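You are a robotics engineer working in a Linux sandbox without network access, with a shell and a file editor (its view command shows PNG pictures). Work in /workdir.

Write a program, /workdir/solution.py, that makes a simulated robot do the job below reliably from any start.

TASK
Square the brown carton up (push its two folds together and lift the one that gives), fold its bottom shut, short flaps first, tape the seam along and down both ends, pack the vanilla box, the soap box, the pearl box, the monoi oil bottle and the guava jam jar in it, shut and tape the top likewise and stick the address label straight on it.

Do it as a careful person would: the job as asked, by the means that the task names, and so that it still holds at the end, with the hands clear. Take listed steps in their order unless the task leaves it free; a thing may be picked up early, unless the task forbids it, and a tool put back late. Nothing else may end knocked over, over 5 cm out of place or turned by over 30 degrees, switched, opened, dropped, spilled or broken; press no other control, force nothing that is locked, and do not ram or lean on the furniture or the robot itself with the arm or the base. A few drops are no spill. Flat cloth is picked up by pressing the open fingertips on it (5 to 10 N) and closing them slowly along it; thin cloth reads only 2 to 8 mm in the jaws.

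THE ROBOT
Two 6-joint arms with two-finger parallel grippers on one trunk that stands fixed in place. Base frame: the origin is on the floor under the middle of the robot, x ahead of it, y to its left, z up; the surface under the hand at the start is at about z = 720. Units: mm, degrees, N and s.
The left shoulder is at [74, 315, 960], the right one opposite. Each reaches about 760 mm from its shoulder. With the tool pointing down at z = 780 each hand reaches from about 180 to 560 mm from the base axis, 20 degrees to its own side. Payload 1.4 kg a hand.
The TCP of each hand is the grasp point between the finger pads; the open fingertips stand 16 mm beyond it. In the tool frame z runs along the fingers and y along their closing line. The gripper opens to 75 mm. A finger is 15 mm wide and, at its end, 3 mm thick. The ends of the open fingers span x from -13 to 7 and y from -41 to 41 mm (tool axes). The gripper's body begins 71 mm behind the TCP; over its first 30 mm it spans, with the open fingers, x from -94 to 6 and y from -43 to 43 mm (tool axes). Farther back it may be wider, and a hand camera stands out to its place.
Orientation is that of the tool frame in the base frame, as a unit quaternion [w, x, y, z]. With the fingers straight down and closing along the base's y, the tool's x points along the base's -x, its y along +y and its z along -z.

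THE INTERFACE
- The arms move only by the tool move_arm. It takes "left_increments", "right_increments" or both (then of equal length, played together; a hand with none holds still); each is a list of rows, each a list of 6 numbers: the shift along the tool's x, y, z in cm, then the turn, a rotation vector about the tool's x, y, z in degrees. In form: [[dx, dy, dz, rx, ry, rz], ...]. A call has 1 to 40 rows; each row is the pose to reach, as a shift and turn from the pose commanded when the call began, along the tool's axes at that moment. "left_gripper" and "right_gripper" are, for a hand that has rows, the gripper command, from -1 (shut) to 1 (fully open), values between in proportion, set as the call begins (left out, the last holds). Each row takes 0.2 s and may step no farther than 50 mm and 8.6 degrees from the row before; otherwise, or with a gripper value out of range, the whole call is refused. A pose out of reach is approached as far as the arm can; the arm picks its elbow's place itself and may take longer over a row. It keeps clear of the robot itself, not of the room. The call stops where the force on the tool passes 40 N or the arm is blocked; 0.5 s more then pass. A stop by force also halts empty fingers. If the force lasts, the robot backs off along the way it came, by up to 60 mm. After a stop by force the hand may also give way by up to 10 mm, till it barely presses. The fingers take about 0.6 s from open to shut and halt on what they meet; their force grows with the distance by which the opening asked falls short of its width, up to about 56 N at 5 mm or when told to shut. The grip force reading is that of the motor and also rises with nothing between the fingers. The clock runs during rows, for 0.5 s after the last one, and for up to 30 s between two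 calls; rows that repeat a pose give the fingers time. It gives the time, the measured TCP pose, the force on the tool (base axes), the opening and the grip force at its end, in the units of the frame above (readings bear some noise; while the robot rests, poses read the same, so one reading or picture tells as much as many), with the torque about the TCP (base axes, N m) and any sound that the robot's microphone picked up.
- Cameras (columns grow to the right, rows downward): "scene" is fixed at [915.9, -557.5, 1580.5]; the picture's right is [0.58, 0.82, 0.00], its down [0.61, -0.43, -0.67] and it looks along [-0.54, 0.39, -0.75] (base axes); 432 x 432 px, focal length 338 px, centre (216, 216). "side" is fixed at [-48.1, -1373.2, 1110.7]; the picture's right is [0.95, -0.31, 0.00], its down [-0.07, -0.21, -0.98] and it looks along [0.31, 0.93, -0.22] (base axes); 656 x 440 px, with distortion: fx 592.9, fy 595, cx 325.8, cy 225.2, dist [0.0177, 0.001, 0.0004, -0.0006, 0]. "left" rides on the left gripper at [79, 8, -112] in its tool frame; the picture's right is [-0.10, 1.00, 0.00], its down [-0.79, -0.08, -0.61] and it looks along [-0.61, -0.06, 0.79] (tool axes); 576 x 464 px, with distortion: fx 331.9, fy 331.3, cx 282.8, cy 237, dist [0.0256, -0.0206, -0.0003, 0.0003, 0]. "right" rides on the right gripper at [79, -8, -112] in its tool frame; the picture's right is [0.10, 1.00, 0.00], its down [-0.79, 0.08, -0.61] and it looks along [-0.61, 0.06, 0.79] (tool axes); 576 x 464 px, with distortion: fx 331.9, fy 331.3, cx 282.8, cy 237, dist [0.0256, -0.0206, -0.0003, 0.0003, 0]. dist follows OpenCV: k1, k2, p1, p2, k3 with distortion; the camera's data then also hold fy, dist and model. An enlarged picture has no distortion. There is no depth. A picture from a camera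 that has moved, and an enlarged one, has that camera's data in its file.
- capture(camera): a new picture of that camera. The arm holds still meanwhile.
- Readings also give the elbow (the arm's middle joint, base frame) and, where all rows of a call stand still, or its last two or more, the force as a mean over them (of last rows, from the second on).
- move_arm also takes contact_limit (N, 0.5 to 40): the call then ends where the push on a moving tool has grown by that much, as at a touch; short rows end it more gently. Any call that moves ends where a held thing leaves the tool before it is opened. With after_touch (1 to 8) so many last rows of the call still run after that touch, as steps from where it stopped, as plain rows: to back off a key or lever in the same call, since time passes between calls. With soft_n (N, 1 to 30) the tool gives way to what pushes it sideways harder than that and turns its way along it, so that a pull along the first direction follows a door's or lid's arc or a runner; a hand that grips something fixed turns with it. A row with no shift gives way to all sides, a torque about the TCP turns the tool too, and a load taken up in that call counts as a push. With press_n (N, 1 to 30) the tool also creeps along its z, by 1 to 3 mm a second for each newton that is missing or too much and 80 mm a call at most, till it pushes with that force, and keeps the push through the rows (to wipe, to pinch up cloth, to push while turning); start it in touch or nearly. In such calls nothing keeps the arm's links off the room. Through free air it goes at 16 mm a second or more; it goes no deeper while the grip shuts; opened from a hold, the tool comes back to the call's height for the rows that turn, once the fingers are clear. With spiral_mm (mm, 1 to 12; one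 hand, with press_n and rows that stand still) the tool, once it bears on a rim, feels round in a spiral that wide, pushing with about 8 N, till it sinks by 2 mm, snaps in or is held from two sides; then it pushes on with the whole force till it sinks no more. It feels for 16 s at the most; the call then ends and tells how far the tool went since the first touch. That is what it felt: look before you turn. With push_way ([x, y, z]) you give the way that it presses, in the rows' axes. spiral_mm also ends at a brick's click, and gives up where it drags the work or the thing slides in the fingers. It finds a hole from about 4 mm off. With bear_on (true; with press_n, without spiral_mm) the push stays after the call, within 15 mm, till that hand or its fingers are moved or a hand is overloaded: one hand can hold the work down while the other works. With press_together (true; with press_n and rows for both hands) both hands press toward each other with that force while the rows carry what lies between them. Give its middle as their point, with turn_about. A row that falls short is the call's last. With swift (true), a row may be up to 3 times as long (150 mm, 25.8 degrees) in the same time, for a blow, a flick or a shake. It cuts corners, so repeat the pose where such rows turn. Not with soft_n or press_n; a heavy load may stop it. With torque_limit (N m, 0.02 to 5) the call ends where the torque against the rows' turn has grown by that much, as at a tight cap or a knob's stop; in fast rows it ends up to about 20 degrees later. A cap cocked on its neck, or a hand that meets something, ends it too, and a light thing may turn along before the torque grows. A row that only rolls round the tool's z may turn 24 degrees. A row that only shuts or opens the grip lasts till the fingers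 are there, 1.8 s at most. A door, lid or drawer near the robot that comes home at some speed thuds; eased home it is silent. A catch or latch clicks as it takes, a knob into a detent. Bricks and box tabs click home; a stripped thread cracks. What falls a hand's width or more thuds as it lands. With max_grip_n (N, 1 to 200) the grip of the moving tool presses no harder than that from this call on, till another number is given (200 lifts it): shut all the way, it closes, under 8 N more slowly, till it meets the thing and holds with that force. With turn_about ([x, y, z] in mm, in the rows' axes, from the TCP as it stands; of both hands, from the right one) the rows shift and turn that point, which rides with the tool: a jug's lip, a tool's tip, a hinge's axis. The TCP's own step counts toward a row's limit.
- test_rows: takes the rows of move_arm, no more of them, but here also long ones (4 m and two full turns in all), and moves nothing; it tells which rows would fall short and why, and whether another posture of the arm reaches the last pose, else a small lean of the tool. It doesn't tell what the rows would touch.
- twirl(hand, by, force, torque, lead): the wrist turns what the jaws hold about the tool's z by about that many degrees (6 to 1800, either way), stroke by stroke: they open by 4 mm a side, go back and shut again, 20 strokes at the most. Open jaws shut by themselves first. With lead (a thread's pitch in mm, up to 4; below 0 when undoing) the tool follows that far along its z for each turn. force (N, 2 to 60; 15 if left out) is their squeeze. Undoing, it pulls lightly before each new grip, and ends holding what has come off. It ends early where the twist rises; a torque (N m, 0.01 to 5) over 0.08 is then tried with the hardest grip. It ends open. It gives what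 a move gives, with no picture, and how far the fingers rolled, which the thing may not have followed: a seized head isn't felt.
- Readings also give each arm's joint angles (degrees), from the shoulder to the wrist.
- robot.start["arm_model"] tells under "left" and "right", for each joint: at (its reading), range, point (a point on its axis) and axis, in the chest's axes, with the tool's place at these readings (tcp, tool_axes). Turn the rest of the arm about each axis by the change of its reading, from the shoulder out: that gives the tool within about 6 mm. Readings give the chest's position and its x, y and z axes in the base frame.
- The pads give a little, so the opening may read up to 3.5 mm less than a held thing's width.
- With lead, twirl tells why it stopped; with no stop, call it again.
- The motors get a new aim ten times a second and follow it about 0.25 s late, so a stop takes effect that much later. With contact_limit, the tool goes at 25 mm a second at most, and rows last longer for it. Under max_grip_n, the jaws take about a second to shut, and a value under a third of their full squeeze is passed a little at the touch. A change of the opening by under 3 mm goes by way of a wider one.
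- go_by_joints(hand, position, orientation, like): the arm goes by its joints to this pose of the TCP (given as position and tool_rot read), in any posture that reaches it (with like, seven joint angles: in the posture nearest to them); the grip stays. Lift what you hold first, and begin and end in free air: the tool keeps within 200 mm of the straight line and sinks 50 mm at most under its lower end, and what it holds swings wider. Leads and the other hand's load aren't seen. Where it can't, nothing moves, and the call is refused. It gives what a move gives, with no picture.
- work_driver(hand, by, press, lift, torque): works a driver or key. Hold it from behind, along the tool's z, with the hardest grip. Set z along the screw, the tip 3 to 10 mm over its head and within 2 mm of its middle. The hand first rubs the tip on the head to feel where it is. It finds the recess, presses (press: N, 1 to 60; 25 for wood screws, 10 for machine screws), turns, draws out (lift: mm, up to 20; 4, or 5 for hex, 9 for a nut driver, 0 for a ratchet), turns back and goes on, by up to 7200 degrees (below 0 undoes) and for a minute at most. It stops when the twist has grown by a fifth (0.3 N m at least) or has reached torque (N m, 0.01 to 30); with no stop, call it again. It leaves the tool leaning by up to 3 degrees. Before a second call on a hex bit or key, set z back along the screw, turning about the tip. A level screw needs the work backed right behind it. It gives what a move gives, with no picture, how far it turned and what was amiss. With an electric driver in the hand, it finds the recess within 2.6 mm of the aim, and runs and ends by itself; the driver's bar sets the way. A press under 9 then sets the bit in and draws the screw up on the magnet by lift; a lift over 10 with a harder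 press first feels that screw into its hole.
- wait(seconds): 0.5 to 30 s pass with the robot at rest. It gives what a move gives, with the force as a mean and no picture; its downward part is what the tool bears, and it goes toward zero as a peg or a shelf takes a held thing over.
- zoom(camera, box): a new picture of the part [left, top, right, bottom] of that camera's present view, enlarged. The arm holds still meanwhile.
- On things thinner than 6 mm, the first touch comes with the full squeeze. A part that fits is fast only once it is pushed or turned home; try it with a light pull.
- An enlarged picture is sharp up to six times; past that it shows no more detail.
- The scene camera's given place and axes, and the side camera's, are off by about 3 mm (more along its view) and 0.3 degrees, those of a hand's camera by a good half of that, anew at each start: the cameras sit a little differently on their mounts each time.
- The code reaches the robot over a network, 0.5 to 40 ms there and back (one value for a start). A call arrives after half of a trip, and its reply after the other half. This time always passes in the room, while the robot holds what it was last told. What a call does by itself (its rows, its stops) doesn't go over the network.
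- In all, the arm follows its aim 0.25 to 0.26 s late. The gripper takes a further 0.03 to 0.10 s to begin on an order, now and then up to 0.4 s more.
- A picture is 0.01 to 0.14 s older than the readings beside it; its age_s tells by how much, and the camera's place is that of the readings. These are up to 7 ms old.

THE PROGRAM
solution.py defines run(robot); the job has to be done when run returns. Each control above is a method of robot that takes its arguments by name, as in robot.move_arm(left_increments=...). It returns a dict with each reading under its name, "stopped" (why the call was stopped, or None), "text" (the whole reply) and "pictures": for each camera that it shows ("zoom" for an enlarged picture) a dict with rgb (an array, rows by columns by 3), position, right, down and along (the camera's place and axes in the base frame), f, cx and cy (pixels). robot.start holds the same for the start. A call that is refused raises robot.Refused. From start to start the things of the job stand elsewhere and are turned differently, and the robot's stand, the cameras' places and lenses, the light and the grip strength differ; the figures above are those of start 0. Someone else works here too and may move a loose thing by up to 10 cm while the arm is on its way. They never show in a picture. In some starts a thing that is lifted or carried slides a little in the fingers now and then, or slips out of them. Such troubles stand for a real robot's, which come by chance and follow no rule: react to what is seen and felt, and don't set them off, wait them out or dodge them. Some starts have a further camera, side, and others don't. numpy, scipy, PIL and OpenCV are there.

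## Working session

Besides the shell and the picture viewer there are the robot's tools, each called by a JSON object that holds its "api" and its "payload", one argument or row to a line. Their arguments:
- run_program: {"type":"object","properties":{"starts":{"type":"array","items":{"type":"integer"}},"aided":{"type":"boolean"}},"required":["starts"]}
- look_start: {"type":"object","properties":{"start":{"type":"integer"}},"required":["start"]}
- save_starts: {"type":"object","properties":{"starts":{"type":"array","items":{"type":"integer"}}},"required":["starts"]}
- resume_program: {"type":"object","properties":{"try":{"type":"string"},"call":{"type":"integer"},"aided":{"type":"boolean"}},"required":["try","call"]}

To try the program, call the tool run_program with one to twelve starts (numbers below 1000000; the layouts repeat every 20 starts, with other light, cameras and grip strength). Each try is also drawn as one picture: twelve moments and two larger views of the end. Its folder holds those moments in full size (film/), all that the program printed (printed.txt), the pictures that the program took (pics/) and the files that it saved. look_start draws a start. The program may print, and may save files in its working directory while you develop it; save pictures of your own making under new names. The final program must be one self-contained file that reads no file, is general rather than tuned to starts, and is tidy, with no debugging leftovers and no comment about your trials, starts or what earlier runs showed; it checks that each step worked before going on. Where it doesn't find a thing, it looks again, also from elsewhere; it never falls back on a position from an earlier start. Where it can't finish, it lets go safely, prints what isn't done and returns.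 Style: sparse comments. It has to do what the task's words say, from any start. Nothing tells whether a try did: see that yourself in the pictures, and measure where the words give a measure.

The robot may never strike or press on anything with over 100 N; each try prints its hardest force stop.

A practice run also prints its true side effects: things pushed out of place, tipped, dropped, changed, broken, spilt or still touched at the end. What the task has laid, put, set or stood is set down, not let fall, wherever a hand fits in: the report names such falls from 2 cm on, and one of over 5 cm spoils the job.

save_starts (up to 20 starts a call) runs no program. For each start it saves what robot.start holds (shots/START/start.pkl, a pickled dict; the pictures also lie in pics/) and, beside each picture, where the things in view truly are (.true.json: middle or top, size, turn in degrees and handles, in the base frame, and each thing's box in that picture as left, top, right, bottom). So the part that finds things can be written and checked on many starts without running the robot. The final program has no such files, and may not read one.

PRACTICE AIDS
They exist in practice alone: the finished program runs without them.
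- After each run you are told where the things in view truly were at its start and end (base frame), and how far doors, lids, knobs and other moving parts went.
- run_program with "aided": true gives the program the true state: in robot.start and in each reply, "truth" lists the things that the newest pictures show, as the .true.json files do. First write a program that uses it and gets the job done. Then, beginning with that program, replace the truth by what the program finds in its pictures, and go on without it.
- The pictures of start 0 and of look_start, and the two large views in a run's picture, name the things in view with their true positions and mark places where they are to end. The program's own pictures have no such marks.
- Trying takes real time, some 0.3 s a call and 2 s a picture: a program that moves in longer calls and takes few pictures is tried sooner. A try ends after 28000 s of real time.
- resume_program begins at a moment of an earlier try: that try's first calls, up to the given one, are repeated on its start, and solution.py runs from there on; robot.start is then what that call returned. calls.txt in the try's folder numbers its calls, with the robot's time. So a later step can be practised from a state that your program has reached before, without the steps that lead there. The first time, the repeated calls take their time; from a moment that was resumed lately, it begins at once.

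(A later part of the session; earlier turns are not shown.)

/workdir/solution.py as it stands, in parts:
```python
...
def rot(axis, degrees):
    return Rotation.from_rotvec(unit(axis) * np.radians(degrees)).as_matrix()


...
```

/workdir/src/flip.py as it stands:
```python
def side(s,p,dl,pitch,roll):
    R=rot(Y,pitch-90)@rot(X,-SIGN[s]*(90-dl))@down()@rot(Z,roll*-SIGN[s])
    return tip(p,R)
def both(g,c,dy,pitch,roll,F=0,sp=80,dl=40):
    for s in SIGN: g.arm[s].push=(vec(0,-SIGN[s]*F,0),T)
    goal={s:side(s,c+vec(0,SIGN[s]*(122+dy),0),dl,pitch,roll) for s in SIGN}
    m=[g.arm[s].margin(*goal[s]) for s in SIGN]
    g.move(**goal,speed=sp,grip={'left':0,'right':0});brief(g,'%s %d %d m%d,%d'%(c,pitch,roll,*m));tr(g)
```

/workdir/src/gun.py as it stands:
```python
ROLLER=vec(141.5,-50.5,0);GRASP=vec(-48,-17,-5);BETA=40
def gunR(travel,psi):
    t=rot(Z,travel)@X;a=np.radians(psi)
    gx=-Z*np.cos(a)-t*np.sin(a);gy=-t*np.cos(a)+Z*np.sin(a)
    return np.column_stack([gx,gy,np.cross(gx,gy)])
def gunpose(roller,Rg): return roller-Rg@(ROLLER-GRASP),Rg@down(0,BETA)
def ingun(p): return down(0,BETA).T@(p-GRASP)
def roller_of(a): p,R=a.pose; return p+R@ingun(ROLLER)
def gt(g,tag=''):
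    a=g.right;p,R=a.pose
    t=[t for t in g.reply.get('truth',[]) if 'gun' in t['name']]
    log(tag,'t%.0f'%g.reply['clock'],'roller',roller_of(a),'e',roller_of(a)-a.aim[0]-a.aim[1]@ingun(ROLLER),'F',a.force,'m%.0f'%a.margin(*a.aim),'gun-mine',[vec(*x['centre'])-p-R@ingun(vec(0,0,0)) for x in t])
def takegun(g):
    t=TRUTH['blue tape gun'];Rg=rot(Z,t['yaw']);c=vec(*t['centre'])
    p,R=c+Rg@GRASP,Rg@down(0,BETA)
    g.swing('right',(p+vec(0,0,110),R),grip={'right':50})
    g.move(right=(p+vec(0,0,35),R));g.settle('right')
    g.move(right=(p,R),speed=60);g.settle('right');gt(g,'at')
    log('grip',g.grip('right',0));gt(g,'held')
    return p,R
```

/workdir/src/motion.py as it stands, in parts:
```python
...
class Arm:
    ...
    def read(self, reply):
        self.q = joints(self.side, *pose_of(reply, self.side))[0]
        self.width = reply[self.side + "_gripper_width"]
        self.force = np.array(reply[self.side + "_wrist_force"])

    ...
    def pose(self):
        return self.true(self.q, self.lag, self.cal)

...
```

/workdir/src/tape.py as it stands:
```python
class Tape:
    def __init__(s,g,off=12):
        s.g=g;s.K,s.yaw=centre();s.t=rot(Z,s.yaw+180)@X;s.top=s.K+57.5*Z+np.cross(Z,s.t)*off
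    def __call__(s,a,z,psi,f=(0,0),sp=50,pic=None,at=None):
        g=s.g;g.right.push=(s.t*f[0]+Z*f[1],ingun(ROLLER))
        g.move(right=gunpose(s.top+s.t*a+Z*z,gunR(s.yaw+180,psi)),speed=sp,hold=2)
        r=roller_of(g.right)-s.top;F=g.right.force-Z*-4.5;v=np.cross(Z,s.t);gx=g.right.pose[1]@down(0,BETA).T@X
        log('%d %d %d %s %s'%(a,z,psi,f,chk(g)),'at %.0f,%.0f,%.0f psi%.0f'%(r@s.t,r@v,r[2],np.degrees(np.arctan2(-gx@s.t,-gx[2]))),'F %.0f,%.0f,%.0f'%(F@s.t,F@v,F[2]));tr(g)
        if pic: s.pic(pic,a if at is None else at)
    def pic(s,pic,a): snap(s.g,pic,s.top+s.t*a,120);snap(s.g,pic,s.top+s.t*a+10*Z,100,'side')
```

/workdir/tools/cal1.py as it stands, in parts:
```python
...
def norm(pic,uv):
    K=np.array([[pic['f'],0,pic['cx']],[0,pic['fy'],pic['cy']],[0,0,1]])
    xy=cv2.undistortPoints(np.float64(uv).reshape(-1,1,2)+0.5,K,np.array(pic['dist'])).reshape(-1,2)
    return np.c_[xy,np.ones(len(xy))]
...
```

```bash
cd /workdir; mkdir -p old; cp -r src old/src1; cp tools/common.py old/; rm src/sq.py src/flip.py src/flaps.py src/gun.py src/tape.py
cat > src/core.py <<'E'
"""Squares, folds, tapes, packs, closes and labels a carton with two soft arms."""
import itertools
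import re

import cv2
import numpy as np
from scipy.ndimage import gaussian_filter1d, map_coordinates
from scipy.spatial.transform import Rotation

X, Y, Z = np.eye(3)
TABLE = 720.0
SIGN = {"left": 1.0, "right": -1.0}
OTHER = {"left": "right", "right": "left"}


class Trouble(Exception):
    pass


# Geometry. A pose is (point, axes); most functions also take stacks of them.

def vec(*a):
    return np.array(a, float)


def unit(v):
    return v / (np.linalg.norm(v, axis=-1, keepdims=True) + 1e-12)


def wrap(degrees, period=360):
    return (degrees + period / 2) % period - period / 2


def heading(v):
    return np.degrees(np.arctan2(v[1], v[0]))


def spin(k, degrees):
    a = np.radians(degrees)
    i, j = (k + 1) % 3, (k + 2) % 3
    R = np.zeros(np.shape(a) + (3, 3))
    R[..., k, k] = 1
    R[..., i, i] = R[..., j, j] = np.cos(a)
    R[..., j, i] = np.sin(a)
    R[..., i, j] = -R[..., j, i]
    return R


def rx(degrees):
    return spin(0, degrees)


def ry(degrees):
    return spin(1, degrees)


def rz(degrees):
    return spin(2, degrees)


def rotvec(R):
    return np.degrees(Rotation.from_matrix(R).as_rotvec())


def from_rotvec(v):
    return Rotation.from_rotvec(np.radians(v)).as_matrix()


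def down(yaw=0.0, pitch=0.0):
    """Fingers down, then pitched forward and turned about the vertical."""
    return rz(yaw) @ ry(180 - pitch)


def leaning(way, lean):
    """The turn that swings fingers which point down toward the heading way."""
    return rz(way) @ ry(-lean) @ rz(-way)


TIP = vec(-3, 0, 16)


def tip(p, R, at=TIP):
    """The pose that puts this point of the tool at p."""
    return p - R @ at, R


def shifted(pose, by):
    return pose[0] + by, pose[1]


def between(a, b, u):
    return a[0] + (b[0] - a[0]) * u, from_rotvec(rotvec(b[1] @ a[1].T) * u) @ a[1]


def apart(a, b):
    return np.linalg.norm(a[0] - b[0]), np.linalg.norm(rotvec(b[1] @ a[1].T))


def stack(poses):
    return np.array([p for p, _ in poses]), np.array([R for _, R in poses])


def pose_of(reply, side):
    w, x, y, z = reply[side + "_tool_rot"]
    return np.array(reply[side + "_position"], float), Rotation.from_quat([x, y, z, w]).as_matrix()


# The arms

LIMITS = np.array([[-148, 173], [-88, 118], [2, 175], [-88, 88], [2, 178], [-118, 118]], float)
WRIST = vec(44, 0, 166.3)
MOUNT = np.array([[0, 0, 1], [0, 1, 0], [-1, 0, 0]], float)


def base(side):
    return vec(60, 300 * SIGN[side], 960)


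def joints(side, p, R):
    """Joint angles for a TCP pose, and their least distance from a limit (negative: out of reach)."""
    s = SIGN[side]
    w = p - R @ WRIST - base(side)
    yaw = np.degrees(np.arctan2(w[..., 1], w[..., 0]))
    Ra = rz(-yaw) @ R
    swing = np.degrees(np.arcsin(np.clip(Ra[..., 1, 2], -1, 1)))
    pitch = wrap(np.degrees(np.arctan2(-Ra[..., 2, 2], Ra[..., 0, 2])) - 90) + 90
    Rw = rz(-swing) @ ry(-pitch) @ Ra
    roll = np.degrees(np.arctan2(Rw[..., 2, 1], Rw[..., 1, 1]))
    r = np.hypot(w[..., 0], w[..., 1]) - 20 - 74 * np.cos(np.radians(pitch))
    h = w[..., 2] + 74 * np.sin(np.radians(pitch))
    a, b, d = 264.0, np.hypot(245, 60), np.hypot(r, h)
    spare = a + b - 4 - d
    d = np.clip(d, 20, a + b - 1e-6)
    shoulder = np.degrees(np.arctan2(r, h) - np.arccos(np.clip((a * a + d * d - b * b) / (2 * a * d), -1, 1)))
    elbow = 180 - np.degrees(np.arccos(np.clip((a * a + b * b - d * d) / (2 * a * b), -1, 1)) - np.arctan2(60, 245))
    q = np.stack([-s * yaw, shoulder, elbow, pitch - shoulder - elbow + 90, 90 + s * swing, -s * roll], -1)
    return q, np.minimum(np.minimum(q - LIMITS[:, 0], LIMITS[:, 1] - q).min(-1), spare / 2)


def forward(side, q):
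    """TCP pose at these joint angles, and the points along the arm."""
    s = SIGN[side]
    R = rz(-s * q[..., 0])
    points = [base(side) + R @ vec(20, 0, 0)]
    for angle, link in ((q[..., 1], vec(0, 0, 264)), (q[..., 2] - 90, vec(245, 0, 60)), (q[..., 3], vec(74, 0, 0))):
        R = R @ ry(angle)
        points.append(points[-1] + R @ link)
    R = R @ rz(s * (q[..., 4] - 90)) @ rx(-s * q[..., 5]) @ MOUNT
    return points[-1] + R @ WRIST, R, points


def jacobian(side, q):
    """Columns: shift (mm) and turn (degrees) of the TCP for one degree of each joint."""
    s = SIGN[side]
    p, R, pts = forward(side, q)
    bend = rz(-s * q[0]) @ Y
    axes = np.array([-s * Z, bend, bend, bend, s * np.cross(unit(pts[3] - pts[2]), bend), -s * R[:, 2]])
    origins = np.array([base(side), pts[0], pts[1], pts[2], pts[3], pts[3]])
    return np.hstack([np.cross(axes, p - origins) * np.pi / 180, axes]).T
E
cat > src/body.py <<'E'


# Shapes for keeping clear: balls (x, y, z, radius) for the robot, blocks (centre, axes, half size) for the rest

def beads(a, b, r, r2=None):
    r2 = r if r2 is None else r2
    n = int(np.linalg.norm(np.subtract(b, a)) / (0.55 * (r + r2))) + 2
    return np.linspace(np.r_[a, r], np.r_[b, r2], n)


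PALM = np.vstack([beads((x, -29, -85), (x, 29, -85), 15) for x in (-80, -55, -30, -8)]
                 + [beads((-44, 0, -115), (-44, 0, -170), 31), beads((10, 0, -92), (70, 0, -115), 9), [[85, 0, -122, 21]]])
FINGER = np.vstack([beads((3, 2, 12), (-3, 14, -58), 4, 13), beads((-10, 2, 12), (-50, 8, -35), 4, 9),
                    beads((-50, 8, -35), (-85, 14, -58), 9, 13), beads((-15, 6, -15), (-40, 14, -58), 7, 13)])


def hand_balls(width):
    finger = FINGER + [0, width / 2, 0, 0]
    return np.vstack([PALM, finger, finger * [1, -1, 1, 1]])


def placed(balls, p, R):
    centres = np.einsum("...ij,nj->...ni", R, balls[:, :3]) + p[..., None, :]
    return np.concatenate([centres, np.broadcast_to(balls[:, 3:], centres.shape[:-1] + (1,))], -1)


def link_balls(side, q):
    _, _, (shoulder, elbow, wrist, swivel) = forward(side, q)
    bend = rz(-SIGN[side] * q[..., 0]) @ Y
    knee = elbow + rz(-SIGN[side] * q[..., 0]) @ ry(q[..., 1] + q[..., 2] - 90) @ Z * 60
    motor = swivel + 62 * np.cross(unit(swivel - wrist), bend)
    rods = []
    for a, b, r, n in ((shoulder, elbow, 48, 6), (knee, wrist, 44, 7), (wrist, motor, 38, 4), (swivel, motor, 36, 2)):
        centres = a[..., None, :] + np.linspace(0, 1, n)[:, None] * (b - a)[..., None, :]
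        rods.append(np.concatenate([centres, np.full(centres.shape[:-1] + (1,), r)], -1))
    return np.concatenate(rods, -2)


def gap(a, b):
    """The least gap between two sets of balls, for each pose of a stack."""
    p, q = a[..., :3], b[..., :3]
    square = (p * p).sum(-1)[..., :, None] + (q * q).sum(-1)[..., None, :] - 2 * p @ np.swapaxes(q, -1, -2)
    return (np.sqrt(np.maximum(square, 0)) - a[..., :, None, 3] - b[..., None, :, 3]).min((-1, -2))


def block_gap(balls, block):
    centre, R, half = block
    d = np.abs((balls[..., :3] - centre) @ R) - half
    return (np.linalg.norm(np.maximum(d, 0), axis=-1) + np.minimum(d.max(-1), 0) - balls[..., 3]).min(-1)


CORNERS = np.array(list(itertools.product((-1, 1), repeat=3)), float)


def corners(block):
    centre, R, half = block
    return centre + (CORNERS * half) @ R.T


def block_balls(block, r):
    """Balls that fill a block."""
    centre, R, half = block
    r = min(r, half.min())
    grid = np.array(list(itertools.product(*(np.linspace(r - h, h - r, int(1.4 * (h - r) / r + 1.9)) for h in half))))
    return np.column_stack([centre + grid @ R.T, np.full(len(grid), r * 1.15)])
E
python3 - <<'E'
exec(open('/workdir/old/src1/core.py').read());oj,of,od=joints,forward,down
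import types
m={};exec(open('/workdir/src/core.py').read()+open('/workdir/src/body.py').read(),m)
p=vec(400,100,900);R=od(20,30)@rot(Z,40)
print(abs(m['down'](20,30)-od(20,30)).max())
for s in SIGN:
    q,g=m['joints'](s,p,R);print(q,g,oj(s,p,R)[0]-q, abs(m['forward'](s,q)[1]-R).max(),m['forward'](s,q)[0])
print(m['link_balls']('left',np.array([q,q])).shape,m['hand_balls'](0).shape,m['placed'](m['hand_balls'](0),np.array([p,p]),np.array([R,R])).shape)
E
```

```text
1.4536705172929487e-12
[ 39.33787078  23.10520434  96.99537592  43.49320368 115.47357454
  15.60527307] 44.506796322675875 [ 0.00000000e+00 -4.27391456e-12  7.65965069e-12 -2.13660201e-11
 -1.11128884e-11 -7.34594607e-11] 1.6557866189259585e-12 [400. 100. 900.]
[ 49.89460813  37.89042702  75.29370063  40.2265259  104.43035951
  66.467715  ] 34.30753768082619 [ 0.00000000e+00 -2.93454150e-12  6.40909548e-12 -1.49711354e-11
 -2.23252528e-11 -6.18882723e-11] 1.7064127888488656e-12 [400. 100. 900.]
(2, 19, 4) (92, 4) (2, 92, 4)
```

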